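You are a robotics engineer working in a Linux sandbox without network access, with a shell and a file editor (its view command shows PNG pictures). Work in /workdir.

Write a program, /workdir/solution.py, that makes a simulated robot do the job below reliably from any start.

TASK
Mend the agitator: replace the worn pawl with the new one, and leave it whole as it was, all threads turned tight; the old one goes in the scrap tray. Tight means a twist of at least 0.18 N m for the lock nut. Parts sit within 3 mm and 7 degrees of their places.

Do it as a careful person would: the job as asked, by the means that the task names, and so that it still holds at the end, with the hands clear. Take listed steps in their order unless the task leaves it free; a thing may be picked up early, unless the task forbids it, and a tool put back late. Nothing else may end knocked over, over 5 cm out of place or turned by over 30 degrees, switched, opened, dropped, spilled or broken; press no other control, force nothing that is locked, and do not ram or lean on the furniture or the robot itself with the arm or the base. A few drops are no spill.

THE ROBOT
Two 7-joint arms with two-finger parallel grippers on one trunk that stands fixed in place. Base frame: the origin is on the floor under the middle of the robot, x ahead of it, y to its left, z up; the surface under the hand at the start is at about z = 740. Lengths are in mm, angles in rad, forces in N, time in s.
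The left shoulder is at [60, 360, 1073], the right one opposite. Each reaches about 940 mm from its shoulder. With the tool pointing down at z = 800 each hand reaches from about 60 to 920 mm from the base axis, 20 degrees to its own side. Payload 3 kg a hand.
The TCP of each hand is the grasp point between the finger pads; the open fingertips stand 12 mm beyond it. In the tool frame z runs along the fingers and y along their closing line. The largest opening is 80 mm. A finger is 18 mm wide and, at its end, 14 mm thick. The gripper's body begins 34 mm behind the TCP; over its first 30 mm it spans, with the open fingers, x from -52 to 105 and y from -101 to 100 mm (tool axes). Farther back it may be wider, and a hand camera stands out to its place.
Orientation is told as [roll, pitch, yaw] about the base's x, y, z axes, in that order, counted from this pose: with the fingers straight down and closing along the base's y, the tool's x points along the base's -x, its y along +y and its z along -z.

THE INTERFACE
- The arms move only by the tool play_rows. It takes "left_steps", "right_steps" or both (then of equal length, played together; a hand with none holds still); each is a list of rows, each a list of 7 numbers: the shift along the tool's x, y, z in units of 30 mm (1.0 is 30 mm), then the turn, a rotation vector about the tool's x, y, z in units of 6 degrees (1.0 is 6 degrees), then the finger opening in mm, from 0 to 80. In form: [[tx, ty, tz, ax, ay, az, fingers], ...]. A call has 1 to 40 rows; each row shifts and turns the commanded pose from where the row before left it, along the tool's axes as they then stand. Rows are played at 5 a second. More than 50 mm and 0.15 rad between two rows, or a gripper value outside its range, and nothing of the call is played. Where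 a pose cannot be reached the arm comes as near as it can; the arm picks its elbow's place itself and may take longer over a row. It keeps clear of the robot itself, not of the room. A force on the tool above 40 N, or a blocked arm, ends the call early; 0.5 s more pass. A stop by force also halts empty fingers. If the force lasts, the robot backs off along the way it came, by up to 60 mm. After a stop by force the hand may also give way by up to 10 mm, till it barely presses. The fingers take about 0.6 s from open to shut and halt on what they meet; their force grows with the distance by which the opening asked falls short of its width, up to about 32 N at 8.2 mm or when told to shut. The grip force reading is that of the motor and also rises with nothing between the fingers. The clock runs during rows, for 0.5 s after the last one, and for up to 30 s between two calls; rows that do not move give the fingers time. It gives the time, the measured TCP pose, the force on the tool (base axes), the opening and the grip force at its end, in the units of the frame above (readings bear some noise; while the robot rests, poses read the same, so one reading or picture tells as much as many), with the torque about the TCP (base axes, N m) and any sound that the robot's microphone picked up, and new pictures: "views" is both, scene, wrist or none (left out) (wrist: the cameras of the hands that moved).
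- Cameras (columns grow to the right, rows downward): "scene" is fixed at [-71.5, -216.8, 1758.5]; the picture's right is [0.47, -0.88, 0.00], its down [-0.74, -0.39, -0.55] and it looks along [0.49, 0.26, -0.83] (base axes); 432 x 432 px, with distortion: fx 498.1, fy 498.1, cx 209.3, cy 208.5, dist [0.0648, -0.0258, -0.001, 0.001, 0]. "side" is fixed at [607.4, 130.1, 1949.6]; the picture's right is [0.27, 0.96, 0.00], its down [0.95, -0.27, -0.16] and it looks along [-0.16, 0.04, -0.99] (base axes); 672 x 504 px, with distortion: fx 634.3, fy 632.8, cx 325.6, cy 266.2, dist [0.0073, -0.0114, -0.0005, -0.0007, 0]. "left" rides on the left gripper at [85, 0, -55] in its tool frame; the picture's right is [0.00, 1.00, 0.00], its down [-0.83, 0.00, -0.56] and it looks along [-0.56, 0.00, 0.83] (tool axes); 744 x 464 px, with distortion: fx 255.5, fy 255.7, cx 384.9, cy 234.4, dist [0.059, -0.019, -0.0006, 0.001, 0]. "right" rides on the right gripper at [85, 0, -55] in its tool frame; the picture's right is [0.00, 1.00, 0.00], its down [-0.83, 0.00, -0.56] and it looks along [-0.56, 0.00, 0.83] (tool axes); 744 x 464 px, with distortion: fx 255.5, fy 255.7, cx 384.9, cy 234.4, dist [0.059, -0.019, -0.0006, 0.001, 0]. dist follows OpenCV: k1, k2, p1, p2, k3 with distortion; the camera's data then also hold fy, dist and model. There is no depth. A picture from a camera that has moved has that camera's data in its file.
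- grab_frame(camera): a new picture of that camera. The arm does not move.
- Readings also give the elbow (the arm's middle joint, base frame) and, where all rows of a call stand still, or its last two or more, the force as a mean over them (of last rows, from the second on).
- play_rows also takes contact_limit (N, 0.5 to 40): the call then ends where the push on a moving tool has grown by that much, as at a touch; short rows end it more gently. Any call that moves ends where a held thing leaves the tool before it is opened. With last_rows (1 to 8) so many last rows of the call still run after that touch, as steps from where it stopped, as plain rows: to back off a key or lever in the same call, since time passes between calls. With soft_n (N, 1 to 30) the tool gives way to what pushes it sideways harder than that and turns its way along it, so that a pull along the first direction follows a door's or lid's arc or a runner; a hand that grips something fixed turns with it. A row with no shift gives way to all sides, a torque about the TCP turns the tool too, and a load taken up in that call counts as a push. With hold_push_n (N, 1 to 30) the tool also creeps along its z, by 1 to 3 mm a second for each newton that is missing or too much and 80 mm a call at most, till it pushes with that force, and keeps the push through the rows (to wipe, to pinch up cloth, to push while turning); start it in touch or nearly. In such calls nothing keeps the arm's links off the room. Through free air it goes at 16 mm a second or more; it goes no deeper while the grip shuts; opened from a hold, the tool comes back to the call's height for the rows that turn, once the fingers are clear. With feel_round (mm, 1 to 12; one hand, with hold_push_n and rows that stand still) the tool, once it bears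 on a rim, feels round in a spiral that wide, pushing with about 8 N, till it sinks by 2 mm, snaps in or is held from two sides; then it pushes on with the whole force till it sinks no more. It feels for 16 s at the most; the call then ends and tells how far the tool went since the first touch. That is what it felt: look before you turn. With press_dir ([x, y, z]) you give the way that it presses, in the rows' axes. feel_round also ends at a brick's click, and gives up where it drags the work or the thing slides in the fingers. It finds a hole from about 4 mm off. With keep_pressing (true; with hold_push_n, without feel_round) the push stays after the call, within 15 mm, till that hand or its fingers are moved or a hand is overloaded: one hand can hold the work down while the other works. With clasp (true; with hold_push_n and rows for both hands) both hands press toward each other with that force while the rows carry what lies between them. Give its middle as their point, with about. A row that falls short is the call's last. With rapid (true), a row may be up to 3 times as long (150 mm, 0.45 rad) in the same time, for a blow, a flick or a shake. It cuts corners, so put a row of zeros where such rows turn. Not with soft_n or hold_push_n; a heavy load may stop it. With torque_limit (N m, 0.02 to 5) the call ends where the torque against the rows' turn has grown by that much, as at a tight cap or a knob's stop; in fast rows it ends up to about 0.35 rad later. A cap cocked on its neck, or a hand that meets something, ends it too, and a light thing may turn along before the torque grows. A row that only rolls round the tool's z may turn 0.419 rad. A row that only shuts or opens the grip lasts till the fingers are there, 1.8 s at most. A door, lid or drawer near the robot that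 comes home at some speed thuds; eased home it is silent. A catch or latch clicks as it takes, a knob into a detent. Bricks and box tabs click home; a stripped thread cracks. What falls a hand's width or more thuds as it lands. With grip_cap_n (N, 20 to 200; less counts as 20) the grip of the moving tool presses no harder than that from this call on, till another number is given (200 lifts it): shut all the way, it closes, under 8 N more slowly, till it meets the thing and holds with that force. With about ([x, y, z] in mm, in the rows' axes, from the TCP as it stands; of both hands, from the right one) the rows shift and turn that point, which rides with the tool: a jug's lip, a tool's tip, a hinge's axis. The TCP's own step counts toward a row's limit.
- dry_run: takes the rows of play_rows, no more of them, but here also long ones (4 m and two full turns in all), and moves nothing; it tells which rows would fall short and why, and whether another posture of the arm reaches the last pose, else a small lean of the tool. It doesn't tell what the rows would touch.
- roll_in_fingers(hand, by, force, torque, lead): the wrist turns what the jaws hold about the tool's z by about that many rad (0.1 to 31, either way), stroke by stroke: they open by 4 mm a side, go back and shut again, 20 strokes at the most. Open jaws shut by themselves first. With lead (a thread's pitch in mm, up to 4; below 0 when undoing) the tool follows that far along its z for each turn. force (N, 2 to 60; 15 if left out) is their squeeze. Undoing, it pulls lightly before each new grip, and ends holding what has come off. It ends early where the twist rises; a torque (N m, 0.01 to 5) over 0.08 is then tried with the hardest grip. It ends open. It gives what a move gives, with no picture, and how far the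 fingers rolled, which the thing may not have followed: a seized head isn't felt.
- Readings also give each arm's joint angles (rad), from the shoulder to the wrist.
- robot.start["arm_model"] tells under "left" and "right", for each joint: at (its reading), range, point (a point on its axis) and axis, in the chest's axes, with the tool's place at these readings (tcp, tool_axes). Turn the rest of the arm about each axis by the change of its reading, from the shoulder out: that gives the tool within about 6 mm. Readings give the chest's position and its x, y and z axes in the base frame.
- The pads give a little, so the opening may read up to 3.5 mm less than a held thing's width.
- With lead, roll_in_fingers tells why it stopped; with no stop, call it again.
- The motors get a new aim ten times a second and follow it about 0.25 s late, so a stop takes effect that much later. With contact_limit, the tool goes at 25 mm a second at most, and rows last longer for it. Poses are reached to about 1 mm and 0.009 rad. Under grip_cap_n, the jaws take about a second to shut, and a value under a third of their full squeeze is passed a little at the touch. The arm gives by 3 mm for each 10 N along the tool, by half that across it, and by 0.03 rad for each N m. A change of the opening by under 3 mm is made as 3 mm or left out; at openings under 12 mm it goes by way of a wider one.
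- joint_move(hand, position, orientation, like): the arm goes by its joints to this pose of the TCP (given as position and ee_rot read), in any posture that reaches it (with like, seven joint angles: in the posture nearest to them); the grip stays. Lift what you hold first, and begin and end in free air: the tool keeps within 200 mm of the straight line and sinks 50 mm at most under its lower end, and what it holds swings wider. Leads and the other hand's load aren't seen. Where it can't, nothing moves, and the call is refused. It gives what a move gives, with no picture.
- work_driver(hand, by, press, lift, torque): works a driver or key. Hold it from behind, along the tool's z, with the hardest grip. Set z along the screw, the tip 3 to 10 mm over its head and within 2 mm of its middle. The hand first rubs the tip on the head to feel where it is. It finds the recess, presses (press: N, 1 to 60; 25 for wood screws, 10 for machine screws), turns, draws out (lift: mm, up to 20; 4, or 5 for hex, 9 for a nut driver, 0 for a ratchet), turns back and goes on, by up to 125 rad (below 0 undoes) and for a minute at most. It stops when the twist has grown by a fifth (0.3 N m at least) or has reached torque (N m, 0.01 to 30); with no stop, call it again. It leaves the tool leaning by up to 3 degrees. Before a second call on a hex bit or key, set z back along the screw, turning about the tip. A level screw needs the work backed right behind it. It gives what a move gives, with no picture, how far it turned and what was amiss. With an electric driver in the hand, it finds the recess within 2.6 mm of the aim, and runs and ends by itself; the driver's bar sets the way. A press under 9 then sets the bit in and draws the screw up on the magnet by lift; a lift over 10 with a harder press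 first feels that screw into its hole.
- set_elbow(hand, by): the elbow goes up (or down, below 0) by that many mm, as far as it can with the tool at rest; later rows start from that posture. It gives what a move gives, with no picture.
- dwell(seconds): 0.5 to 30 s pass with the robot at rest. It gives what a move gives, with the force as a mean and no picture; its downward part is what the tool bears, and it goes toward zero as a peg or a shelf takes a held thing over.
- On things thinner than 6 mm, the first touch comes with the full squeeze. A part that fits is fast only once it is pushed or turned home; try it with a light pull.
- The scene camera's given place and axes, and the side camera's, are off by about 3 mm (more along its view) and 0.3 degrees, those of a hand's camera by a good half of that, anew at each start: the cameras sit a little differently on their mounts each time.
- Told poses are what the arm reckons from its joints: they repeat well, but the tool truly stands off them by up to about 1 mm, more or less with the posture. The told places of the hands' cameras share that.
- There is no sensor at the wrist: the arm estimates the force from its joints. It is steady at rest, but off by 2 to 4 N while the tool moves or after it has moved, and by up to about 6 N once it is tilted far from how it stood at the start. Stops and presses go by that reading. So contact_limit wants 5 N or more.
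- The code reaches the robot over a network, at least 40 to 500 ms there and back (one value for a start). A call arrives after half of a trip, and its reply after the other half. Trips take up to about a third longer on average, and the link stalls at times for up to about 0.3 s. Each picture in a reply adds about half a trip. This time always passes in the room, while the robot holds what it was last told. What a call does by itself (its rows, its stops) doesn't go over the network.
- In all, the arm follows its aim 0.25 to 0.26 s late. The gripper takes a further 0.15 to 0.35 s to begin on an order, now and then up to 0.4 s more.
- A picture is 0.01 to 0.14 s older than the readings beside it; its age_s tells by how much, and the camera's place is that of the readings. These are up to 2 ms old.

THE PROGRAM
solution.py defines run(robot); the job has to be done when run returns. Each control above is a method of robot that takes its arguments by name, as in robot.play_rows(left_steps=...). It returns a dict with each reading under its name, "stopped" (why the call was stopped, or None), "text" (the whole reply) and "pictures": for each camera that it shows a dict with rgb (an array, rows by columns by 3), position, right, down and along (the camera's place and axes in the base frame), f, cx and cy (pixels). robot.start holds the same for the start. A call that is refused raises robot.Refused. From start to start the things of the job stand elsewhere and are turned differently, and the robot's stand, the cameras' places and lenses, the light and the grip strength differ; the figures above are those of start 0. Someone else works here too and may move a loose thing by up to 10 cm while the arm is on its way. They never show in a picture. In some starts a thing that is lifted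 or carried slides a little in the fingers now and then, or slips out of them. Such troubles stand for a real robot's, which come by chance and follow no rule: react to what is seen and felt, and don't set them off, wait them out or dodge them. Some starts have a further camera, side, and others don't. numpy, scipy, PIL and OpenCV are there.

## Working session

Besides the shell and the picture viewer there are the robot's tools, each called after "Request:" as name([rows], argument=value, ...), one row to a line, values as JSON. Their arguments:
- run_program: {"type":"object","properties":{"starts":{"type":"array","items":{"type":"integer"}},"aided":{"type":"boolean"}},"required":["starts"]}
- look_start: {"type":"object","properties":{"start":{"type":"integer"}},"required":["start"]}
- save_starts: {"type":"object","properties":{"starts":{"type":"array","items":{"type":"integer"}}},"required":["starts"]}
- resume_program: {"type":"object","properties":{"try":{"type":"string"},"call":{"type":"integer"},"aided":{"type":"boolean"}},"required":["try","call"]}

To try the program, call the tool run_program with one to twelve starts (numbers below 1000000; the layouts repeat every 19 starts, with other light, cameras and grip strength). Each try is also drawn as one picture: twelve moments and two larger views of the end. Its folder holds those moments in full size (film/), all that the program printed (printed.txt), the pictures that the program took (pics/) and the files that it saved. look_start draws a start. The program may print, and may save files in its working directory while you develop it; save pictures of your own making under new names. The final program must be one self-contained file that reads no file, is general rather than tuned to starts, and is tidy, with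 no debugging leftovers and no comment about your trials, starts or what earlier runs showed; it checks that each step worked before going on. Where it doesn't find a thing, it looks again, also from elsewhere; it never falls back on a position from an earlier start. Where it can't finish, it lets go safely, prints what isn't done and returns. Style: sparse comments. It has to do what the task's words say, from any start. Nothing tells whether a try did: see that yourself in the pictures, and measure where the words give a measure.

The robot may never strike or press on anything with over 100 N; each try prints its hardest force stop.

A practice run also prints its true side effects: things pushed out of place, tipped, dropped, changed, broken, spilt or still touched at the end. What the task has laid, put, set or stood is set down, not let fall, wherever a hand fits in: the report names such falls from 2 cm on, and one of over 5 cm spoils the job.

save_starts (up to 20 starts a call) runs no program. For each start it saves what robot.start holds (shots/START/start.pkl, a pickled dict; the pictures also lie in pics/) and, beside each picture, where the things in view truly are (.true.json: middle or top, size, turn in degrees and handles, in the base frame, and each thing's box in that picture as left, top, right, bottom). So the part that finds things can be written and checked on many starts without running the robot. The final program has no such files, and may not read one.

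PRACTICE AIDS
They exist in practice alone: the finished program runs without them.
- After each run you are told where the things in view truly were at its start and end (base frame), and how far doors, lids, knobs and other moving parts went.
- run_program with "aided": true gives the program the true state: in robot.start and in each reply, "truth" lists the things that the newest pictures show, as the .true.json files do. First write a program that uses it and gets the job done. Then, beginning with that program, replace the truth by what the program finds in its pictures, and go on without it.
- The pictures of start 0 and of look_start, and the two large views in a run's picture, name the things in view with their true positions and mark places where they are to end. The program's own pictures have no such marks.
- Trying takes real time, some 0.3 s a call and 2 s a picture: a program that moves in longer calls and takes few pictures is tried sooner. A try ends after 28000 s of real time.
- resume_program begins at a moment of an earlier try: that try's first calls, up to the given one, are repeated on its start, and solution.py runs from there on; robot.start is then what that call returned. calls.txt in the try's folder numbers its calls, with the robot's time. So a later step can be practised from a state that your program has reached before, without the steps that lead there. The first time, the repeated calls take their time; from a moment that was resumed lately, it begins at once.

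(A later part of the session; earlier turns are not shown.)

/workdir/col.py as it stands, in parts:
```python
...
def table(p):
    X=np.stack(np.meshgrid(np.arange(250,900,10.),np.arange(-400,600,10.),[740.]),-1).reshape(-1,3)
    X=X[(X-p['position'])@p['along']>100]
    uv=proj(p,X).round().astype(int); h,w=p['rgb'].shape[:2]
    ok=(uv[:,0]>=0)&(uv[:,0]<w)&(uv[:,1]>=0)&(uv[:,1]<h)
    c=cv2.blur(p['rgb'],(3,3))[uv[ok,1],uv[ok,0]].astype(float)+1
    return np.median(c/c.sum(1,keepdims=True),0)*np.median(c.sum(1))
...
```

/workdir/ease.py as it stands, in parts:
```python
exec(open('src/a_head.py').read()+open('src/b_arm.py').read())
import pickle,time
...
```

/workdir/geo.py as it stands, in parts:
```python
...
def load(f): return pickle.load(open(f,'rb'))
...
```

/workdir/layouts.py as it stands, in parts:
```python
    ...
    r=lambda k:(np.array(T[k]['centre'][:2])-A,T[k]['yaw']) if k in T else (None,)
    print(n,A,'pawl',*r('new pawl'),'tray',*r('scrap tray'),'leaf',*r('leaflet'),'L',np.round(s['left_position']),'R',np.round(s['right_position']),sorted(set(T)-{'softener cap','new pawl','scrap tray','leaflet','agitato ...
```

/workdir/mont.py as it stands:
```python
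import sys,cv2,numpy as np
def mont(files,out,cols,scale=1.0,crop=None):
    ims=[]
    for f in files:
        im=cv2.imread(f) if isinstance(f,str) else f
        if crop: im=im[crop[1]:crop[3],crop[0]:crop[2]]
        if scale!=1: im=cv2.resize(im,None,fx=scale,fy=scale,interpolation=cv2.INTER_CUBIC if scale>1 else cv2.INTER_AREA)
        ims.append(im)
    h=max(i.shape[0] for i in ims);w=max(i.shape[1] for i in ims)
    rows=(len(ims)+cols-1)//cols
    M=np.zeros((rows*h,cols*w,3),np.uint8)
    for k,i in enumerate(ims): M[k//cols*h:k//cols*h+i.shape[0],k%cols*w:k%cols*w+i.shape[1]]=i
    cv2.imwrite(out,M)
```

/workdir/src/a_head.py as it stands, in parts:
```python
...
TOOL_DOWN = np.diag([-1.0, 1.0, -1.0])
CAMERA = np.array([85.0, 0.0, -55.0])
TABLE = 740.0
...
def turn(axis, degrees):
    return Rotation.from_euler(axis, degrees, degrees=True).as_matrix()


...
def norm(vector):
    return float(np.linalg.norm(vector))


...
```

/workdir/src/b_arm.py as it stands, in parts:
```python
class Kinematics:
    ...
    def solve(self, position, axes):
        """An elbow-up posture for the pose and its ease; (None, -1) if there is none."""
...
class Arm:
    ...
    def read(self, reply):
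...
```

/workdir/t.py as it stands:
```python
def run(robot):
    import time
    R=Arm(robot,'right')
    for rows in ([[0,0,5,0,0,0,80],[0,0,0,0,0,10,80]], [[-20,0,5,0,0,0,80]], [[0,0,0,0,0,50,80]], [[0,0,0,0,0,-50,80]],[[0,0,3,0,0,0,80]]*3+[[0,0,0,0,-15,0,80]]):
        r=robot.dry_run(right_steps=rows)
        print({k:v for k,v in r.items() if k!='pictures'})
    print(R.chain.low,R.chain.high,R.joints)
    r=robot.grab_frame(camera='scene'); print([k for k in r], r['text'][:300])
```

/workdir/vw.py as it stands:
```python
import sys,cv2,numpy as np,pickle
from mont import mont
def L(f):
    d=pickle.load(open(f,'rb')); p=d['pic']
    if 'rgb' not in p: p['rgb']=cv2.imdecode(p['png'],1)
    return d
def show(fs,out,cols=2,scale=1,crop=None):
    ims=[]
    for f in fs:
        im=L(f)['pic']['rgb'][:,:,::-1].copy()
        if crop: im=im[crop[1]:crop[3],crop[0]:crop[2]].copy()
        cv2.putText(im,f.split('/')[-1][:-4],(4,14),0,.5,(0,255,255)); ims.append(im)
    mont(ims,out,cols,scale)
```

```bash
cd /workdir; cat > src/c_view.py <<'E'

class View:
    """A picture with its camera. Colours are taken relative to the table top."""

    def __init__(self, picture, shift=(0.0, 0.0, 0.0), table_colour=None):
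        self.origin = np.array(picture["position"], float) + shift
        self.axes = np.array([picture["right"], picture["down"], picture["along"]], float)
        self.focal = np.array([picture["f"], picture.get("fy", picture["f"])], float)
        self.middle = np.array([picture["cx"], picture["cy"]], float)
        self.distortion = np.array(picture.get("dist", np.zeros(5)), float)
        rgb = cv2.GaussianBlur(picture["rgb"].astype(np.float32), (0, 0), 0.8) + 2
        self.hidden = np.zeros(rgb.shape[:2], np.uint8)
        self.table_colour = self.usual_colour(rgb) if table_colour is None else table_colour
        rgb /= self.table_colour
        total = rgb.sum(axis=2)
        red, blue = (rgb[..., 0] - rgb[..., 1]) / total, (rgb[..., 2] - rgb[..., 1]) / total
        tint = cv2.GaussianBlur(red, (0, 0), 1.0), cv2.GaussianBlur(blue, (0, 0), 1.0)
        self.table = (np.abs(tint[0]) < 0.03) & (np.abs(tint[1]) < 0.03) & (tint[0] + tint[1] < 0.035)
        shade = np.log(np.median(total[self.table] if self.table.any() else total) / total)
        grey = np.minimum((tint[0] + tint[1]) / 0.08, 2.0 - np.abs(tint[0] - tint[1]) / 0.05).clip(0, 1)
        self.paints = {
            "blue": np.minimum((blue - red) / 0.27, blue / 0.15).clip(0, 1.2),
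            "orange": np.minimum(red / 0.2, -blue / 0.14).clip(0, 1.2),
            "red": (np.minimum(red, red + blue) / 0.35).clip(0, 1.2),
            "brown": np.minimum((red - blue) / 0.13, (0.27 - red) / 0.07).clip(0, 1),
            "black": grey * (0.6 + 3 * shade).clip(0, 1),
            "white": grey * (1.4 - 3 * shade).clip(0, 1),
            "dark": shade,
            "light": -shade,
        }

    def usual_colour(self, rgb):
        grid = np.stack(np.meshgrid(np.arange(300.0, 850, 10), np.arange(-400.0, 600, 10), TABLE), -1)
        pixels = self.project(grid.reshape(-1, 3))
        column, row = pixels[self.shows(pixels)].round().astype(int).T
        colours = rgb[row, column]
        return np.median(colours / colours.sum(axis=1, keepdims=True), axis=0)

    def project(self, points):
        local = (np.asarray(points, float) - self.origin) @ self.axes.T
        depth = np.maximum(local[..., 2], 1.0)
        x, y = local[..., 0] / depth, local[..., 1] / depth
        k1, k2, p1, p2, k3 = self.distortion
        r = np.minimum(x * x + y * y, 3.5)
        gain = 1 + r * (k1 + r * (k2 + r * k3))
        cross = 2 * np.clip(x * y, -2, 2)
        bent = [x * gain + p1 * cross + p2 * (r + 2 * np.minimum(x * x, r)),
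                y * gain + p2 * cross + p1 * (r + 2 * np.minimum(y * y, r))]
        return np.stack(bent, axis=-1) * self.focal + self.middle

    def on_level(self, pixel, z):
        """Where the ray through a pixel meets a level plane; None if it never does."""
        flat = ((np.asarray(pixel, float) - self.middle) / self.focal).reshape(1, 1, 2)
        ray = np.r_[cv2.undistortPoints(flat, np.eye(3), self.distortion).ravel(), 1.0] @ self.axes
        if ray[2] > -0.05 or self.origin[2] <= z:
            return None
        return self.origin + ray * (z - self.origin[2]) / ray[2]

    def shows(self, pixels, border=2):
        height, width = self.hidden.shape
        column, row = np.moveaxis(pixels, -1, 0)
        inside = (column >= border) & (column < width - 1 - border) & (row >= border) & (row < height - 1 - border)
        return inside & (self.hidden[np.where(inside, row, 0).astype(int), np.where(inside, column, 0).astype(int)] == 0)

    def silhouette(self, points):
        return cv2.convexHull(self.project(points).clip(-3000, 3000).astype(np.float32))

    def hide(self, points):
        cv2.fillConvexPoly(self.hidden, self.silhouette(points).round().astype(np.int32), 1)

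    def sample(self, paint, pixels):
        return ndimage.map_coordinates(self.paints[paint], [pixels[..., 1], pixels[..., 0]], order=1, mode="nearest")

    def blobs(self, paint):
        """Convex outlines of the solid patches of a paint."""
        mask = ((self.paints[paint] > 0.45) & (self.hidden == 0)).astype(np.uint8)
        if paint in ("black", "white", "brown"):
            mask = cv2.morphologyEx(mask, cv2.MORPH_OPEN, np.ones((3, 3), np.uint8))
        hulls = []
        for contour in cv2.findContours(mask, cv2.RETR_LIST, cv2.CHAIN_APPROX_SIMPLE)[0]:
            area = -cv2.contourArea(contour, oriented=True)
            corners = (contour + [[-0.5, -0.5], [0.5, -0.5], [0.5, 0.5], [-0.5, 0.5]]).astype(np.float32)
            hull = cv2.convexHull(corners.reshape(-1, 1, 2))
            if area > max(12, 0.5 * cv2.contourArea(hull)):
                hulls.append(hull)
        return hulls


def centroid(outline):
    moments = cv2.moments(outline)
    return np.array([moments["m10"], moments["m01"]]) / max(moments["m00"], 1e-9)


def overlap(a, b):
    common = cv2.intersectConvexConvex(a, b)[0]
    return common / max(cv2.contourArea(a) + cv2.contourArea(b) - common, 1e-9)


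def outline_samples(view, points, convex):
    """Weights that blend the points into samples along their outline, and outward normals."""
    pixels = view.project(points).clip(-3000, 3000)
    ring = np.arange(len(points))
    if convex:
        ring = cv2.convexHull(pixels.astype(np.float32), returnPoints=False).ravel()
    if cv2.contourArea(pixels[ring].astype(np.float32), oriented=True) < 0:
        ring = ring[::-1]
    edges = pixels[np.roll(ring, -1)] - pixels[ring]
    lengths = np.linalg.norm(edges, axis=1) + 1e-9
    ends = np.cumsum(lengths)
    count = int(np.clip(ends[-1] / 1.5, 24, 160))
    along = (np.arange(count) + 0.5) * ends[-1] / count
    edge = np.searchsorted(ends, along)
    share = (ends[edge] - along) / lengths[edge]
    blend = np.zeros((count, len(points)))
    blend[np.arange(count), ring[edge]] = share
    blend[np.arange(count), np.roll(ring, -1)[edge]] += 1 - share
    return blend, edges[edge, ::-1] * [1, -1] / lengths[edge, None]


def fit_outline(views, paint, model, doubt, reach=8.0, convex=True):
    """Fit a model's outline to the edges of a paint.

    model maps small changes of pose to a list of point sets, and doubt is the expected size of
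    each change. Gives the changes and the share of the visible outline that lies on an edge.
    """
    doubt = np.array(doubt, float)
    change = np.zeros(len(doubt))
    for span in (reach, 0.6 * reach, 2.5, 2.0):
        steps = np.arange(-span - 2, span + 2.1, 0.5)
        bodies = model(change)
        nudged = [model(change + step) for step in 0.01 * np.eye(len(doubt))]
        gaps, slopes, visible = [np.zeros(0)], [np.zeros((0, len(doubt)))], 0
        for view in views:
            for i, points in enumerate(bodies):
                blend, normals = outline_samples(view, points, convex)
                pixels = view.project(blend @ points)
                profile = view.sample(paint, pixels[:, None] + steps[:, None] * normals[:, None])
                drop = profile[:, :-6] - profile[:, 6:]
                peak = 1 + (drop * (1 - 0.3 * (steps[3:-3] / span) ** 2))[:, 1:-1].argmax(axis=1)
                before, top, after = (drop[np.arange(len(peak)), peak + k] for k in (-1, 0, 1))
                gap = steps[3 + peak] + (0.25 * (after - before) / np.maximum(2 * top - before - after, 1e-6)).clip(-0.5, 0.5)
                slope = np.stack([((view.project(blend @ other[i]) - pixels) * normals).sum(axis=1) / 0.01
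                                  for other in nudged], axis=1)
                shown = view.shows(pixels + 3 * normals) & view.shows(pixels - 3 * normals)
                visible += shown.sum()
                gaps.append(gap[shown & (top > 0.15)])
                slopes.append(slope[shown & (top > 0.15)])
        gaps, slopes = np.concatenate(gaps), np.concatenate(slopes)
        step, rest = np.zeros(len(doubt)), gaps
        for scale in np.geomspace(span, 0.35 * span, 6):
            weighted = slopes.T * 0.2 / (1 + (rest / scale) ** 2) ** 2
            step = np.linalg.solve(weighted @ slopes + np.diag(doubt ** -2), weighted @ gaps - change / doubt ** 2)
            rest = gaps - slopes @ step
        change = change + step
    return change, float((np.abs(rest) < 1.3).sum() / max(visible, 20))
E
cat > padcal.py <<'E'
exec(open('src/a_head.py').read()+open('src/c_view.py').read())
import pickle
np.set_printoptions(precision=2,suppress=True,linewidth=200)
def tool(s,side): return np.array(s[side+'_position']),Rotation.from_euler('xyz',s[side+'_ee_rot']).as_matrix()@TOOL_DOWN
s=pickle.load(open('shots/3/start.pkl','rb')); pic=s['pictures']['right']; print({k:v for k,v in pic.items() if k!='rgb'})
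v=View(pic); p,R=tool(s,'right'); print(R.T@(v.origin-p), v.axes@R)
Z=[(758,45,'x',9),(848,45,'x',9),(854,68,'y',41.5),(849,78,'y',41.5),(867,92,'y',40),(869,125,'y',40),(858,158,'y',40),(840,176,'y',41.5),(843,200,'y',41.5),(823,260,'z',-5),(748,263,'z',-5),(700,175,'z',-5),(685,168,'x',9),(742,58,'x',9)]
P=[]
for u,w,ax,val in Z:
    uv=np.array([204+(u-608+.5)/3.2-.5,294+(w+.5)/3.2-.5])
    ray=np.r_[cv2.undistortPoints(((uv-v.middle)/v.focal).reshape(1,1,2),np.eye(3),v.distortion).ravel(),1]@v.axes@R
    o=R.T@(v.origin-p); k='xyz'.index(ax); val=-val if ax=='y' else val
    P.append(o+ray*(val-o[k])/ray[k])
print(np.array(P))
E
python padcal.py
```

```text
{'position': array([ 540.3, -132.8, 1217.6]), 'right': array([ 0.,  1., -0.]), 'down': array([ 0.83, -0.  ,  0.56]), 'along': array([ 0.56, -0.  , -0.83]), 'f': 255.5, 'cx': 384.9, 'cy': 234.4, 'fy': 255.7, 'dist': array([ 0.06, -0.02, -0.  ,  0.  ,  0.  ]), 'model': 'radial', 'age_s': 0.027}
[ 85.     0.07 -54.6 ] [[-0.    1.    0.  ]
 [-0.83 -0.   -0.56]
 [-0.56 -0.    0.83]]
[[  9.   -49.7    9.21]
 [  9.   -39.44   9.04]
 [  1.25 -41.5   11.98]
 [  1.45 -41.5   10.36]
 [ -1.43 -40.    10.5 ]
 [ -5.4  -40.     8.67]
 [ -5.77 -40.     4.47]
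 [ -6.15 -41.5    2.45]
 [ -9.34 -41.5    1.39]
 [-10.36 -41.69  -5.  ]
 [-10.69 -50.15  -5.  ]
 [  6.35 -50.01  -5.  ]
 [  9.   -50.16  -5.9 ]
 [  9.   -50.68   7.4 ]]
```

```bash
cd /workdir; cat >> padcal.py <<'E'
def poly(shift):
    P=[]
    for u,w,ax,val in Z:
        uv=np.array([204+(u-608+.5)/3.2-.5,294+(w+.5)/3.2-.5])
        ray=np.r_[cv2.undistortPoints(((uv-v.middle)/v.focal).reshape(1,1,2),np.eye(3),v.distortion).ravel(),1]@v.axes@R
        o=R.T@(v.origin-p)+shift; k='xyz'.index(ax); val=-val if ax=='y' else val
        P.append(o+ray*(val-o[k])/ray[k])
    return np.array(P)*[1,-1,1]
def cal(view,p,R,P):
    return fit_outline([view],'dark',lambda c:[p+(P*[1,sg,1]-c)@R.T for sg in (1,-1)],[2,2,2],reach=12,convex=False)
VS=[]
for n in range(39):
    s=pickle.load(open(f'shots/{n}/start.pkl','rb'))
    for side in ('left','right'): VS.append((n,side,View(s['pictures'][side]),*tool(s,side)))
sh=np.zeros(3)
for it in range(3):
    P=poly(sh); r=[cal(*x[2:],P) for x in VS]; C=np.array([x[0] for x in r]); Q=np.array([x[1] for x in r])
    m=C[Q>.6].mean(0); print('mean',m,'sd',C[Q>.6].std(0),'q',np.percentile(Q,[0,5,25,50,100]),'own',C[7])
    sh=C[7]-m
print(P.round(1).tolist()); print(np.c_[C,Q][:12]); print(np.abs(C).max(0),np.linalg.norm(C,axis=1).max())
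pickle.dump(P,open('pad.pkl','wb'))
E
python padcal.py | tail -20
```

```text
 [  6.35 -50.01  -5.  ]
 [  9.   -50.16  -5.9 ]
 [  9.   -50.68   7.4 ]]
mean [ 1.59  0.02 -1.59] sd [1.27 1.31 2.07] q [0.81 0.86 0.9  0.95 1.  ] own [ 0.4   0.43 -0.24]
mean [-0.27  0.03  0.25] sd [1.25 1.29 2.02] q [0.79 0.87 0.92 0.95 1.  ] own [-1.42  0.42  1.58]
mean [-0.21  0.03  0.2 ] sd [1.25 1.29 2.02] q [0.8  0.87 0.92 0.95 1.  ] own [-1.35  0.42  1.53]
[[9.0, 48.6, 9.6], [9.0, 38.5, 9.4], [-0.7, 41.5, 13.9], [-0.5, 41.5, 12.3], [-3.4, 40.0, 12.5], [-7.4, 40.0, 10.6], [-7.8, 40.0, 6.4], [-8.2, 41.5, 4.3], [-11.4, 41.5, 3.2], [-9.0, 40.2, -5.0], [-9.3, 48.4, -5.0], [7.3, 48.3, -5.0], [9.0, 49.0, -5.3], [9.0, 49.5, 7.8]]
[[ 0.17  1.49  3.07  0.88]
 [-0.93 -1.03  2.2   0.95]
 [ 1.94  1.5  -1.57  0.89]
 [-0.2  -1.29 -2.68  0.98]
 [-1.1   0.36  0.44  0.97]
 [ 1.95  1.38 -4.01  0.99]
 [-0.53 -0.37 -1.01  0.92]
 [-1.35  0.42  1.53  0.97]
 [-0.31  0.76  1.43  0.88]
 [-0.32 -2.13 -0.65  0.93]
 [-1.45 -1.36  2.32  0.96]
 [ 0.05  0.53  0.56  0.97]]
[3.33 3.35 5.79] 5.915405420960066
```

```bash
cd /workdir; cat > vt.py <<'E'
exec(open('src/a_head.py').read()+open('src/c_view.py').read())
import pickle,os
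from vw import L
from mont import mont
np.set_printoptions(precision=2,suppress=True,linewidth=200)
P=pickle.load(open('pad.pkl','rb'))-[-0.21,0,0.2]
def tool(s,side): return np.array(s[side+'_position']),Rotation.from_euler('xyz',s[side+'_ee_rot']).as_matrix()@TOOL_DOWN
def cal(view,p,R):
    return fit_outline([view],'dark',lambda c:[p+(P*[1,sg,1]-c)@R.T for sg in (1,-1)],[2,2,2],reach=12,convex=False)
def ring(r,z,n=36):
    a=np.linspace(0,2*np.pi,n,endpoint=False); return np.c_[r*np.cos(a),r*np.sin(a),np.full(n,z)]
if __name__=='__main__':
  print(P.round(1).tolist())
  for n in (0,2):
    s=pickle.load(open(f'shots/{n}/start.pkl','rb')); v0=View(s['pictures']['left']); sh,q=cal(v0,*tool(s,'left')); print(n,'start',sh,q)
    D=[L(f'runs/014_start{n}/survey{y}.pkl') for y in (90,0,-90,-179)]
    A=np.array(D[0]['truth']['softener cap'][0])*[1,1,0]
    for d in D:
        v=View(d['pic'],table_colour=v0.table_colour); print('  pad',*cal(v,d['p'],d['R']),end='')
        v=View(d['pic'],d['R']@sh,v0.table_colour)
        c,q=fit_outline([v],'blue',lambda c:[A+[c[0],c[1],0]+np.r_[ring(29+c[2],982),ring(28+c[3],921)]],[5,5,2,2]); print(' cap',c,q)
    VV=[View(d['pic'],d['R']@sh,v0.table_colour) for d in D]
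    print(fit_outline(VV,'blue',lambda c:[A+c[:3]+np.r_[ring(29+c[3],982),ring(28+c[4],921)]],[5,5,5,2,2]))
E
python vt.py
```

```text
[[9.2, 48.6, 9.4], [9.2, 38.5, 9.2], [-0.5, 41.5, 13.7], [-0.3, 41.5, 12.1], [-3.2, 40.0, 12.3], [-7.2, 40.0, 10.4], [-7.6, 40.0, 6.2], [-7.9, 41.5, 4.1], [-11.2, 41.5, 3.0], [-8.8, 40.2, -5.2], [-9.1, 48.4, -5.2], [7.5, 48.3, -5.2], [9.2, 49.0, -5.5], [9.2, 49.5, 7.6]]
0 start [0.38 1.49 2.87] 0.8768115942028986
  pad [0.63 0.17 2.35] 0.9891304347826086 cap [-0.46 -0.4  -0.49 -0.79] 1.0
  pad [0.51 1.47 2.41] 0.8768115942028986 cap [-0.91  0.77 -0.61 -1.11] 0.99375
  pad [2.3  1.68 2.55] 0.894927536231884 cap [ 0.02 -0.23 -0.77 -0.44] 1.0
  pad [ 2.04 -0.19  2.36] 0.855072463768116 cap [-1.03 -0.68 -0.36  0.15] 0.9625
(array([-0.32, -0.12, -0.42, -0.33, -0.67]), 0.8046875)
2 start [-0.89  0.36  0.24] 0.9706959706959707
  pad [-1.81 -0.03  0.04] 0.9375 cap [-0.42 -2.   -0.9  -0.85] 1.0
  pad [-0.61  0.62  0.48] 0.9304029304029304 cap [-1.05  0.91 -0.91 -0.69] 1.0
  pad [-0.35 -0.88 -0.06] 0.9743589743589743 cap [ 1.29  1.66 -0.99 -0.62] 0.99375
  pad [-1.42 -0.99  0.46] 0.7794117647058824 cap [ 1.69 -0.75 -0.89 -0.59] 0.9625
(array([ 0.49,  0.09, -1.35, -1.31,  0.15]), 0.7578125)
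```

```bash
cd /workdir; python - <<'E'
from vt import *
for n in (0,2):
  for t in 'survey90 survey0 survey-90 survey-179 cap_before pawl_over pawl_near nut_on_over nut_on_near'.split():
    d=L(f'runs/014_start{n}/{t}.pkl'); p=d['pic']; R=d['R']
    M=np.array([p['right'],p['down'],p['along']])
    print(n,t,R.T@(p['position']-d['p']),(M@R).round(4).ravel()*100,p['age_s'])
print(repr(p['right']),p['right'][0],p['position'][0])
E
head -20 runs/014_start0/calls.txt | cut -c1-200
```

```text
0 survey90 [ 85.69   0.74 -55.07] [ -0.1  100.     0.07 -82.73  -0.04 -56.17 -56.16  -0.12  82.73] 0.095
0 survey0 [ 85.91  -0.66 -54.93] [  0.   100.     0.1  -82.65   0.07 -56.28 -56.28  -0.08  82.66] 0.074
0 survey-90 [ 84.22  -1.01 -54.99] [  0.1  100.     0.06 -82.62   0.11 -56.33 -56.33   0.01  82.62] 0.091
0 survey-179 [ 84.31   1.08 -54.86] [ -0.12 100.    -0.03 -82.65  -0.12 -56.31 -56.32  -0.04  82.64] 0.083
0 cap_before [ 85.41  -0.77 -55.33] [  0.05 100.     0.04 -82.67   0.06 -56.28 -56.28  -0.02  82.67] 0.083
0 pawl_over [ 85.82  -0.41 -55.2 ] [ -0.02 100.     0.17 -82.71   0.08 -56.22 -56.22  -0.15  82.71] 0.094
0 pawl_near [ 85.72  -0.12 -55.46] [ -0.06 100.     0.22 -82.75   0.07 -56.16 -56.17  -0.22  82.74] 0.074
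0 nut_on_over [ 85.69  -0.69 -55.17] [  0.01 100.     0.1  -82.68   0.06 -56.24 -56.24  -0.08  82.68] 0.092
0 nut_on_near [ 85.92  -0.73 -55.63] [ -0.13 100.     0.06 -82.72  -0.06 -56.19 -56.19  -0.13  82.72] 0.095
2 survey90 [ 85.89  -0.19 -54.97] [ -0.29 100.     0.02 -82.67  -0.23 -56.28 -56.27  -0.17  82.67] 0.031
2 survey0 [ 84.6   -0.97 -55.3 ] [ -0.2  100.    -0.08 -82.69  -0.2  -56.23 -56.24  -0.05  82.69] 0.023
2 survey-90 [ 84.31   0.27 -54.93] [  0.02 100.    -0.06 -82.73  -0.02 -56.19 -56.19   0.07  82.73] 0.038
2 survey-179 [ 85.51   0.54 -55.43] [  0.04 100.     0.12 -82.68   0.1  -56.24 -56.25  -0.08  82.69] 0.043
2 cap_before [ 84.69  -0.87 -55.11] [ -0.09 100.    -0.05 -82.68  -0.1  -56.26 -56.26  -0.    82.68] 0.041
2 pawl_over [ 85.69  -0.97 -55.17] [ -0.02  99.99  -0.17 -82.63  -0.11 -56.31 -56.32   0.13  82.63] 0.046
2 pawl_near [ 86.2   -0.53 -55.43] [ -0.14 100.    -0.06 -82.69  -0.16 -56.23 -56.24  -0.03  82.7 ] 0.022
2 nut_on_over [ 84.73  -1.03 -55.15] [ -0.09 100.    -0.18 -82.65  -0.18 -56.29 -56.29   0.1   82.65] 0.019
2 nut_on_near [ 84.62  -1.12 -55.32] [ -0.14 100.    -0.02 -82.67  -0.12 -56.26 -56.26  -0.06  82.67] 0.051
array([ 0.01,  1.  , -0.01]) 0.0064 574.8
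1 3.6 s play_rows
2 5.8 s play_rows
3 8.9 s play_rows
4 9.0 s grab_frame
5 12.2 s play_rows
6 12.2 s grab_frame
7 15.4 s play_rows
8 15.5 s grab_frame
9 18.7 s play_rows
10 18.8 s grab_frame
11 22.0 s play_rows
12 25.1 s play_rows
13 26.5 s play_rows
14 28.6 s joint_move
15 29.4 s play_rows
16 31.3 s play_rows
17 32.7 s play_rows
18 32.7 s grab_frame
19 33.8 s play_rows
20 33.8 s grab_frame
```

```bash
cd /workdir; python - <<'E'
from vt import *
o=[]
for n in range(39):
    s=pickle.load(open(f'shots/{n}/start.pkl','rb'))
    for side in ('left','right'):
        p,R=tool(s,side); o.append(s['pictures'][side]['position']-(p+R@CAMERA))
o=np.array(o); print(o[:6],o.mean(0),o.std(0))
import glob
for n in (0,2):
  for f in sorted(glob.glob(f'runs/014_start{n}/*.pkl'),key=os.path.getmtime)[::3]:
    d=L(f); print(n,f.split('/')[-1],d['pic']['position']-(d['p']+d['R']@CAMERA),d['p'].round())
E
cat lib0.py | grep -n "def \|views\|grab" | head -30
```

```text
[[-1.   -0.7   0.5 ]
 [-0.    0.07 -0.9 ]
 [-0.2  -0.8   0.1 ]
 [ 0.11  0.3  -0.93]
 [ 0.2  -0.8   0.1 ]
 [ 0.1  -0.24 -0.6 ]] [-0.06  0.03 -0.22] [0.54 0.5  0.54]
0 survey90.pkl [-0.74 -0.69  0.07] [ 460.  110. 1031.]
0 survey-179.pkl [-0.67 -1.09 -0.14] [ 460.  110. 1030.]
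0 pawl_grip.pkl [-0.71 -0.87  0.47] [ 352. -161.  755.]
0 pawl_down.pkl [-0.75 -0.52  0.58] [460. 311. 804.]
0 cap_up.pkl [-0.79 -0.57  0.47] [ 459.  110. 1030.]
0 nut_on_over.pkl [-0.69 -0.69  0.17] [ 531.  110. 1000.]
0 nut_up.pkl [-0.6  -0.44  0.5 ] [460. 110. 999.]
0 auger_on_over.pkl [-0.9  -0.67  0.1 ] [ 529.  108. 1000.]
0 auger_up.pkl [-0.7  -0.54  0.1 ] [ 459.  110. 1060.]
0 ret_on_over.pkl [-0.8  -0.62  0.2 ] [ 530.  108. 1000.]
0 ret_grip.pkl [-0.9  -0.66  0.54] [463. 110. 888.]
0 ret_down.pkl [-0.7  -0.5   0.02] [390. 375. 811.]
0 worn_grip.pkl [-0.91 -0.5   0.41] [432. 110. 872.]
0 worn_carried.pkl [-0.9  -0.54  0.  ] [ 649. -118.  787.]
0 staged_near.pkl [-0.62 -0.85  0.01] [456. 307. 790.]
0 new_seated.pkl [-0.73 -0.94  0.11] [432. 110. 873.]
2 survey90.pkl [ 0.19 -0.89 -0.03] [ 661.  260. 1030.]
2 survey-179.pkl [ 0.51 -0.54  0.43] [ 660.  260. 1030.]
2 pawl_grip.pkl [ 0.11 -0.82  0.26] [460. 172. 755.]
2 pawl_down.pkl [ 0.25 -0.69  0.23] [659. 460. 805.]
2 cap_up.pkl [ 0.29 -0.7   0.13] [ 660.  260. 1030.]
2 nut_on_over.pkl [ 0.26 -1.03  0.16] [ 730.  261. 1000.]
2 nut_up.pkl [ 0.1  -0.54 -0.1 ] [ 660.  260. 1000.]
2 auger_on_over.pkl [ 0.51 -0.95 -0.03] [ 730.  260. 1001.]
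2 auger_up.pkl [ 0.5  -0.47  0.4 ] [ 659.  260. 1060.]
2 ret_on_over.pkl [ 0.51 -0.83 -0.03] [ 728.  260. 1002.]
4:def rot(rpy): return Rot.from_euler('xyz',rpy).as_matrix()@R0
5:def down(yaw=0,pitch=0,roll=0): return rot(np.radians([roll,pitch,yaw]))
9:    def __init__(s,robot,side):
12:    def take(s,r):
17:    def log(s,tag,full=False):
21:    def rows(s,p,R,grip,step,turn,p0=None,R0_=None):
30:    def play(s,rows,**kw):
35:    def go(s,p=None,R=None,grip=None,step=40,turn=.14,**kw):
39:    def fingers(s,g,n=1,**kw):
42:    def snap(s,name,cam=None):
44:        r=s.robot.grab_frame(camera=cam); pic=r['pictures'][cam]
51:def look(target,R,dist): return np.array(target,float)-R@ALONG*dist-R@CAM
53:def RX(d): return Rot.from_euler('x',d,degrees=True).as_matrix()
54:def RY(d): return Rot.from_euler('y',d,degrees=True).as_matrix()
55:def RZ(d): return Rot.from_euler('z',d,degrees=True).as_matrix()
```

```bash
cd /workdir; python - <<'E'
s=open('src/c_view.py').read()
s=s.replace('''shift=(0.0, 0.0, 0.0), table_colour=None):
        self.origin = np.array(picture["position"], float) + shift''','''origin=None, table_colour=None):
        self.origin = np.array(picture["position"] if origin is None else origin, float)''')
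open('src/c_view.py','w').write(s)
s=open('padcal.py').read()
s=s.replace("v=View(pic); p,R=tool(s,'right');","p,R=tool(s,'right'); v=View(pic,p+R@CAMERA);").replace("View(s['pictures'][side]),*tool(s,side))","View(s['pictures'][side],tool(s,side)[0]+tool(s,side)[1]@CAMERA),*tool(s,side))")
s=s.replace("print(P.round(1)","P=P-m*[1,0,1]; print(P.round(1)")
open('padcal.py','w').write(s)
s=open('vt.py').read()
s=s.replace("-[-0.21,0,0.2]","").replace("v0=View(s['pictures']['left'])","p,R=tool(s,'left'); v0=View(s['pictures']['left'],p+R@CAMERA)").replace("View(d['pic'],table_colour=v0.table_colour)","View(d['pic'],d['p']+d['R']@CAMERA,v0.table_colour)").replace("d['R']@sh","d['p']+d['R']@(CAMERA+sh)")
open('vt.py','w').write(s)
E
python padcal.py | tail -17 | head -4; python vt.py
```

```text
mean [ 1.76  0.06 -1.86] sd [1.28 1.18 1.92] q [0.81 0.84 0.9  0.95 1.  ] own [ 0.5   0.51 -0.3 ]
mean [-0.25  0.06  0.24] sd [1.25 1.16 1.86] q [0.8  0.87 0.92 0.95 1.  ] own [-1.45  0.49  1.75]
mean [-0.15  0.06  0.16] sd [1.25 1.16 1.86] q [0.8  0.87 0.92 0.95 1.  ] own [-1.36  0.49  1.67]
[[9.1, 48.6, 9.1], [9.1, 38.5, 9.0], [-0.5, 41.5, 13.5], [-0.3, 41.5, 11.9], [-3.3, 40.0, 12.0], [-7.3, 40.0, 10.2], [-7.6, 40.0, 5.9], [-8.0, 41.5, 3.9], [-11.2, 41.5, 2.8], [-9.3, 40.4, -5.2], [-9.6, 48.7, -5.2], [7.1, 48.5, -5.2], [9.1, 49.0, -5.7], [9.1, 49.5, 7.4]]
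[[9.1, 48.6, 9.1], [9.1, 38.5, 9.0], [-0.5, 41.5, 13.5], [-0.3, 41.5, 11.9], [-3.3, 40.0, 12.0], [-7.3, 40.0, 10.2], [-7.6, 40.0, 5.9], [-8.0, 41.5, 3.9], [-11.2, 41.5, 2.8], [-9.3, 40.4, -5.2], [-9.6, 48.7, -5.2], [7.1, 48.5, -5.2], [9.1, 49.0, -5.7], [9.1, 49.5, 7.4]]
0 start [1.3  0.8  2.16] 0.8727272727272727
  pad [1.25 0.91 2.08] 0.9890909090909091 cap [ 0.98 -0.11 -0.32 -0.57] 1.0
  pad [1.35 0.81 2.27] 0.894927536231884 cap [-0.29  0.73 -0.39 -0.81] 1.0
  pad [1.47 0.67 2.34] 0.8872727272727273 cap [ 0.32  0.9  -0.58 -0.19] 1.0
  pad [1.3  0.89 2.28] 0.8586956521739131 cap [-0.13  1.09 -0.15  0.46] 0.96875
(array([ 0.54,  0.82, -0.53, -0.37, -0.2 ]), 0.9140625)
2 start [-1.14 -0.43 -0.08] 0.967032967032967
  pad [-0.99 -0.22 -0.15] 0.9372693726937269 cap [ 0.18 -0.58 -0.8  -0.74] 1.0
  pad [-1.06 -0.35 -0.04] 0.9267399267399268 cap [-1.18  1.08 -0.9  -0.68] 1.0
  pad [-1.09 -0.61 -0.21] 0.9743589743589743 cap [ 0.23  1.8  -0.89 -0.49] 0.99375
  pad [-0.98 -0.45 -0.19] 0.7867647058823529 cap [ 1.01  0.59 -0.92 -0.63] 0.9625
(array([ 0.12,  0.82, -1.6 , -0.46, -0.14]), 0.990625)
```

```bash
cd /workdir; cat > vt2.py <<'E'
from vt import *
CAL={}
def V(f):
    d=L(f); n=int(f.split('_start')[1].split('/')[0])
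    if n not in CAL:
        s=pickle.load(open(f'shots/{n}/start.pkl','rb')); p,R=tool(s,'left'); v0=View(s['pictures']['left'],p+R@CAMERA); CAL[n]=(cal(v0,p,R)[0],v0.table_colour)
    sh,tc=CAL[n]; v=View(d['pic'],d['p']+d['R']@(CAMERA+sh),tc); v.rgb=d['pic']['rgb']; v.d=d
    w=d['w']/2
    for sg in (1,-1):
        v.hide(d['p']+np.array([[x,sg*(w+y),z] for x in(-10,10) for y,z in((-1,13),(15,13),(-1,-6),(19,-6))])@d['R'].T)
        v.hide(d['p']+np.array([[x,sg*(w+y),z] for x in(-11,11) for y,z in((6,-5),(19,-5),(4,-45),(45,-45))])@d['R'].T)
    return v
def draw(v,bodies,c=None,half=70,s=3):
    im=v.rgb[:,:,::-1].copy(); im=(255*(im/255)**.7).astype(np.uint8); im[v.hidden>0]//=2
    im=cv2.resize(im,None,fx=s,fy=s,interpolation=cv2.INTER_CUBIC)
    for b in bodies: cv2.polylines(im,[(((v.silhouette(b)+.5)*s-.5)*8).round().astype(np.int32)],True,(255,0,255),1,cv2.LINE_AA,3)
    u,w=(v.project(np.concatenate(bodies).mean(0))*s).astype(int); im=cv2.copyMakeBorder(im,half*s,half*s,half*s,half*s,0)
    return im[w:w+2*half*s,u:u+2*half*s]
if __name__=='__main__':
  d='runs/014_start0/'; e='runs/015_start0/'; f='runs/014_start2/'; ims=[]
  def t(name,fs,paint,model,doubt,reach=8):
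    vs=[V(x+'.pkl') for x in fs]; c,q=fit_outline(vs,paint,model,doubt,reach); print(name,c,round(q,2)); ims.extend(draw(v,model(c)) for v in vs[:2])
  for D,A in ((d,np.array([460.6,110.8,0])),(f,np.array([660,260.8,0]))):
    t('nut on',[D+'nut_on_over',D+'nut_on_near'],'dark',lambda c:[A+c[:3]+np.r_[ring(15+c[3],945),ring(15+c[3],929)]],[3,3,3,1])
    t('carrier',[D+'ret_on_over']+([D+'ret_on_near',D+'worn_near',D+'pockets_over'] if D==d else []),'dark',lambda c:[A+[c[0],c[1],0]+np.r_[ring(35+c[2],855+c[3]),ring(35+c[2],845+c[4])]],[3,3,3,3,3])
    t('disc',[D+'survey0',D+'survey-90',D+'survey90',D+'survey-179',D+'nut_on_over'],'light',lambda c:[A+[c[0],c[1],0]+ring(112+c[2],750+c[3],72)],[3,3,5,9])
  A=np.array([468.6,497.8,0])
  t('bore',[e+'auger_over',e+'auger_near'],'dark',lambda c:[A+c[:3]+ring(5+c[3],832)],[3,3,3,1])
  A=np.array([311.6,551.8,0])
  t('nut',[e+'nut_over',e+'nut_near'],'black',lambda c:[A+c[:3]+np.r_[ring(15+c[3],756),ring(15+c[3],740)]],[3,3,3,1])
  A=np.array([388.6,374.8,0])
  t('ret',[e+'ret_near',d+'ret_down'],'black',lambda c:[A+[c[0],c[1],0]+np.r_[ring(28+c[2],745),ring(28+c[2],740)]],[3,3,3])
  mont(ims,'v/a.png',6,.55)
E
python vt2.py
```

```text
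nut on [-0.6  -0.11 -0.05 -0.08] 0.78
carrier [-0.65 -0.51  2.69  0.15 -4.79] 0.82
disc [-0.04 -0.9  -3.48  3.53] 0.58
nut on [-0.15  0.46 -1.16  0.01] 0.81
carrier [-1.04  0.08  2.54  0.4   0.  ] 1.0
disc [-0.04  0.2  -3.13  0.22] 0.82
bore [-0.51  0.08  0.05 -0.21] 1.0
nut [-0.83 -1.   -0.1  -0.14] 0.75
ret [-0.99 -0.83  0.13] 0.96
```

View /workdir/v/a.png

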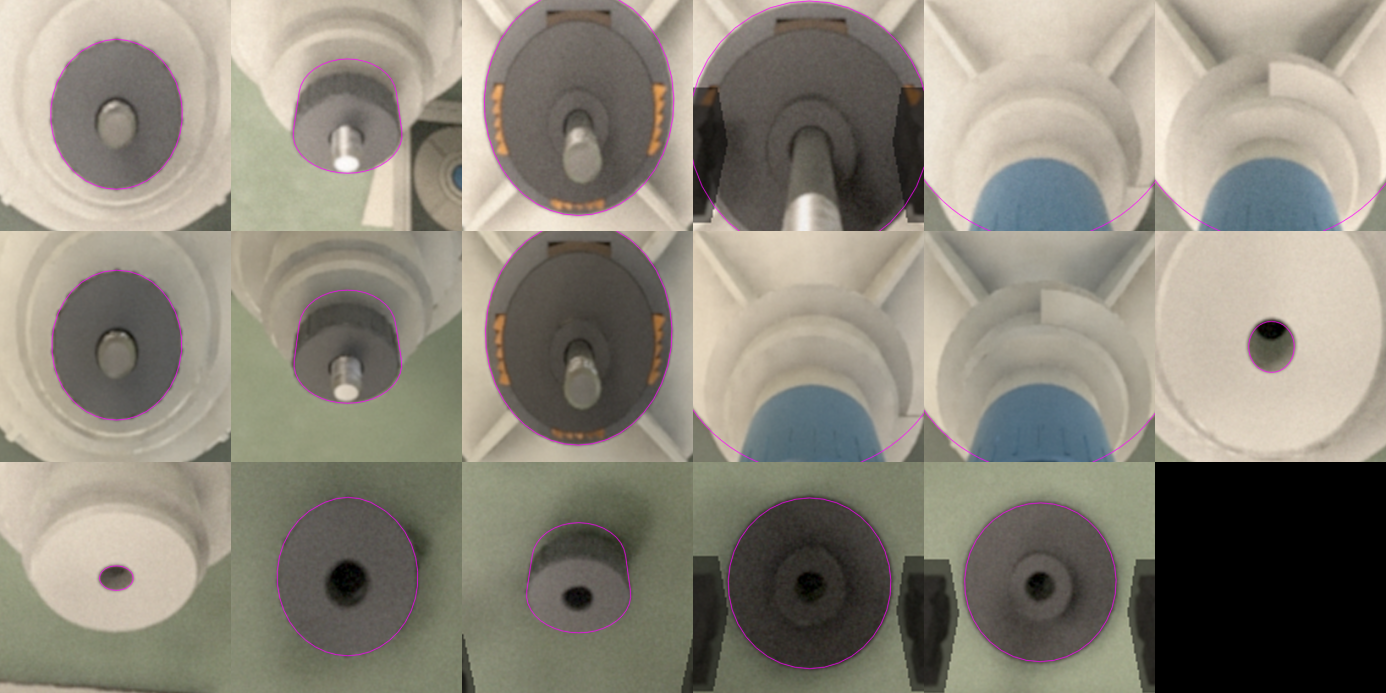

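```bash
cd /workdir; python - <<'E'
s=open('src/c_view.py').read()
s=s.replace('''def fit_outline(views, paint, model, doubt, reach=8.0, convex=True):
    """Fit a model's outline to the edges of a paint.

    model maps small changes of pose to a list of point sets, and doubt is the expected size of
    each change. Gives the changes and the share of the visible outline that lies on an edge.
''','''def fit_outline(views, model, doubt, reach=8.0, convex=True):
    """Fit a model's outline to the edges in the views.

    model maps small changes of pose to pairs of paint and points; doubt is the expected size of
    each change. Gives the changes and the share of the visible outline that lies on an edge.
''').replace("for i, points in enumerate(bodies):","for i, (paint, points) in enumerate(bodies):").replace("blend @ other[i])","blend @ other[i][1])")
s=s.replace('''

def centroid''','''
    def table_around(self, outline):
        """The share of table top in the surroundings of an outline."""
        rim = outline_samples(outline.reshape(-1, 2), True)
        pixels = rim[0] @ outline.reshape(-1, 2) + 6 * rim[1]
        column, row = pixels[self.shows(pixels)].astype(int).T
        return self.table[row, column].sum() / len(pixels)


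def centroid''')
s=s.replace('''def outline_samples(view, points, convex):
    """Weights that blend the points into samples along their outline, and outward normals."""
    pixels = view.project(points).clip(-3000, 3000)
    ring = np.arange(len(points))''','''def outline_samples(pixels, convex):
    """Weights that blend the pixels into samples along their outline, and outward normals."""
    ring = np.arange(len(pixels))''').replace("np.zeros((count, len(points)))","np.zeros((count, len(pixels)))").replace("outline_samples(view, points, convex)","outline_samples(view.project(points).clip(-3000, 3000), convex)")
s=s.replace('''        rim = outline_samples(outline.reshape(-1, 2), True)
        pixels = rim[0] @ outline.reshape(-1, 2) + 6 * rim[1]
''','''        blend, normals = outline_samples(outline.reshape(-1, 2), True)
        pixels = blend @ outline.reshape(-1, 2) + 6 * normals
''')
open('src/c_view.py','w').write(s)
E
cat > src/d_part.py <<'E'


def rings(*profile, count=32):
    """Points of a round body, from pairs of radius and height."""
    angles = np.linspace(0, 2 * np.pi, count, endpoint=False)
    return np.concatenate([np.c_[r * np.cos(angles), r * np.sin(angles), np.full(count, z)] for r, z in profile])


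def box(xs, ys, zs):
    return np.array([[x, y, z] for x in xs for y in ys for z in zs], float)


class Part:
    """A loose thing: its shape about its middle, how it is gripped and where it is."""

    def __init__(self, name, paint, points, round_body=False):
        self.name, self.paint, self.points, self.round_body = name, paint, points, round_body
        self.centre, self.axes = None, np.eye(3)
        self.place = "seat"
        self.half_height = float(points[:, 2].max())

    def body(self):
        return self.centre + self.points @ self.axes.T

    def radius(self):
        return float(np.linalg.norm((self.points @ self.axes.T)[:, :2], axis=1).max())

    def upright(self):
        return self.axes[2, 2] > 0.95

    def sightings(self, view, level=TABLE, rests=(np.eye(3),)):
        """Poses in which the part would explain a patch of the picture: (match, centre, axes)."""
        found = []
        for outline in view.blobs(self.paint):
            if level == TABLE and view.table_around(outline) < 0.35:
                continue
            for rest in rests:
                height = level - (self.points @ rest.T)[:, 2].min()
                middle = view.on_level(centroid(outline), height)
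                if middle is None:
                    continue
                ratio = cv2.contourArea(outline) / max(cv2.contourArea(view.silhouette(middle + self.points @ rest.T)), 1.0)
                if not 0.3 < ratio < 3:
                    continue
                trials = []
                for yaw in [0] if self.round_body and abs(rest[2, 2]) > 0.99 else range(0, 360, 10):
                    axes = turn("z", yaw) @ rest
                    seen = view.on_level(centroid(view.silhouette(middle + self.points @ axes.T)), height)
                    if seen is not None:
                        centre = 2 * middle - seen
                        trials.append((overlap(outline, view.silhouette(centre + self.points @ axes.T)), centre, axes))
                found += sorted(trials, key=lambda trial: -trial[0])[:1]
        return sorted(found, key=lambda trial: -trial[0])
E
cat > vt3.py <<'E'
import vt,vt2
from vt import *
exec(open('src/d_part.py').read())
vt.cal=vt2.cal=lambda view,p,R: fit_outline([view],lambda c:[('dark',p+(P*[1,sg,1]-c)@R.T) for sg in (1,-1)],[2,2,2],reach=12,convex=False)
from vt2 import V,draw
import glob,time
PARTS={'softener cap':Part('cap','blue',rings((28.6,30.3),(27.8,-30.3)),True),
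'lock nut':Part('nut','black',rings((15,8),(15,-4),(10,-8)),True),
'agitator auger':Part('auger','white',rings((25,46),(28,40),(53,-8),(55,-32),(42,-46)),True),
'pawl retainer':Part('ret','black',rings((11,10),(28,-5),(28,-10)),True),
'new pawl':Part('new','orange',box((-6,5.5),(-11,11),(-8.5,8.5))),
'scrap tray':Part('tray','red',np.r_[box((-60,60),(-39,39),(-14,14)),box((-54,54),(-45,45),(-14,14))])}
if __name__=='__main__':
  t0=time.time();k=0
  for D in ('014_start0','015_start0','014_start2'):
    for f in sorted(glob.glob(f'runs/{D}/*.pkl'),key=os.path.getmtime):
        v=V(f); T=v.d['truth']; o=''; k+=1
        for n,p in PARTS.items():
            t=T.get(n); c=np.array(t[0]) if t else None
            ontab=t and c[2]-p.half_height<743
            vis=ontab and v.shows(v.project(c+p.points)).all()
            S=[s for s in p.sightings(v) if s[0]>.5]
            good=[s for s in S if t and norm(s[1]-c)<25]
            if good: o+=f' {p.name}:{good[0][0]:.2f}/{norm(good[0][1]-c):.0f}'
            elif vis: o+=f' [{p.name} MISS]'
            for s in S:
                if not(t and norm(s[1]-c)<25): o+=f' <{p.name} FALSE {s[0]:.2f}>'
        print(f[5:-4],o)
  print((time.time()-t0)/k)
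E
python vt3.py | cut -c1-170 | awk 'NR%2==0'
```

```text
014_start0/survey0  new:0.93/3 tray:0.91/5
014_start0/survey-179  new:0.88/2
014_start0/pawl_near  new:0.91/1
014_start0/pawl_up 
014_start0/pawl_down  new:0.90/1
014_start0/cap_grip  new:0.95/1 tray:0.90/5
014_start0/cap_carried  <cap FALSE 0.53>
014_start0/nut_on_over  <auger FALSE 0.56> new:0.86/1 tray:0.93/5
014_start0/nut_grip  new:0.97/1 tray:0.92/6
014_start0/nut_carried  <nut FALSE 0.78> <ret FALSE 0.60> new:0.97/8
014_start0/auger_on_over  <auger FALSE 0.57> new:0.88/1 tray:0.93/6
014_start0/auger_grip  <auger FALSE 0.50> new:0.95/1 tray:0.88/6
014_start0/auger_carried  cap:0.71/13 new:0.93/3
014_start0/ret_on_over  <ret FALSE 0.56> new:0.85/1 tray:0.93/5
014_start0/ret_on_near  new:0.86/1
014_start0/ret_up  nut:0.76/2 <nut FALSE 0.58> <auger FALSE 0.65> new:0.84/1
014_start0/ret_down  nut:0.88/0 ret:0.95/0
014_start0/worn_near  <nut FALSE 0.59> <nut FALSE 0.54> new:0.92/1 tray:0.90/6
014_start0/worn_up  <nut FALSE 0.54> <nut FALSE 0.50> new:0.91/1 tray:0.89/8
014_start0/worn_carried  tray:0.87/1
014_start0/staged_over  new:0.94/1
014_start0/new_grip  new:0.86/2
014_start0/new_seated  tray:0.89/9
015_start0/pockets_after  <nut FALSE 0.65> <ret FALSE 0.53> tray:0.92/4
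015_start0/ret_regrip  <nut FALSE 0.57> ret:0.62/9
015_start0/ret_seated  <auger FALSE 0.66>
015_start0/auger_over  auger:0.83/10 <auger FALSE 0.54>
015_start0/auger_regrip  <cap FALSE 0.52> <auger FALSE 0.57>
015_start0/auger_seated  <auger FALSE 0.51> tray:0.89/6
015_start0/nut_over  cap:0.50/19 nut:0.98/0
015_start0/nut_regrip  nut:0.68/6
015_start0/nut_seated  tray:0.92/5
015_start0/nut_roll1  cap:0.96/4
015_start0/nut_done  <auger FALSE 0.56> tray:0.91/5
015_start0/cap_near  cap:0.99/1
015_start0/cap_above  <nut FALSE 0.51> <auger FALSE 0.55> <ret FALSE 0.55> tray:0.91/5
014_start2/survey90  new:0.92/2
014_start2/survey-90  <ret FALSE 0.53> new:0.89/2 [tray MISS]
014_start2/pawl_over  new:0.90/1
014_start2/pawl_grip 
014_start2/pawl_carried  <nut FALSE 0.56>
014_start2/cap_before  <ret FALSE 0.55> new:0.92/1 tray:0.94/0
014_start2/cap_up  <nut FALSE 0.68> <ret FALSE 0.52> new:0.95/1 tray:0.94/0
014_start2/cap_down  cap:0.99/2
014_start2/nut_on_near  new:0.93/1 tray:0.93/1
014_start2/nut_up  new:0.94/1 tray:0.93/1
014_start2/nut_down  nut:0.93/1 <nut FALSE 0.52> new:0.94/2
014_start2/auger_on_near  new:0.94/2 tray:0.93/1
014_start2/auger_up  new:0.94/1 tray:0.93/1
014_start2/auger_down  cap:0.98/0 [auger MISS] new:0.94/2
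0.035748170153929455
```

```bash
cd /workdir; python - <<'E'
from vt3 import *
ims=[]
for f,n in (('014_start2/auger_down','agitator auger'),('015_start0/ret_near','agitator auger'),('014_start2/survey-90','scrap tray')):
    v=V(f'runs/{f}.pkl'); p=PARTS[n]; c=np.array(v.d['truth'][n][0])
    im=v.rgb[:,:,::-1].copy(); im[v.hidden>0]//=2
    cv2.polylines(im,[v.silhouette(c+p.points).astype(np.int32)],True,(255,0,255))
    m=(np.dstack([v.paints['black'],v.table*.4,v.paints[p.paint]]).clip(0,1)*255).astype(np.uint8)
    ims+=[im,m]
mont(ims,'v/a.png',2,.8)
E
```

```text
(no output)
```

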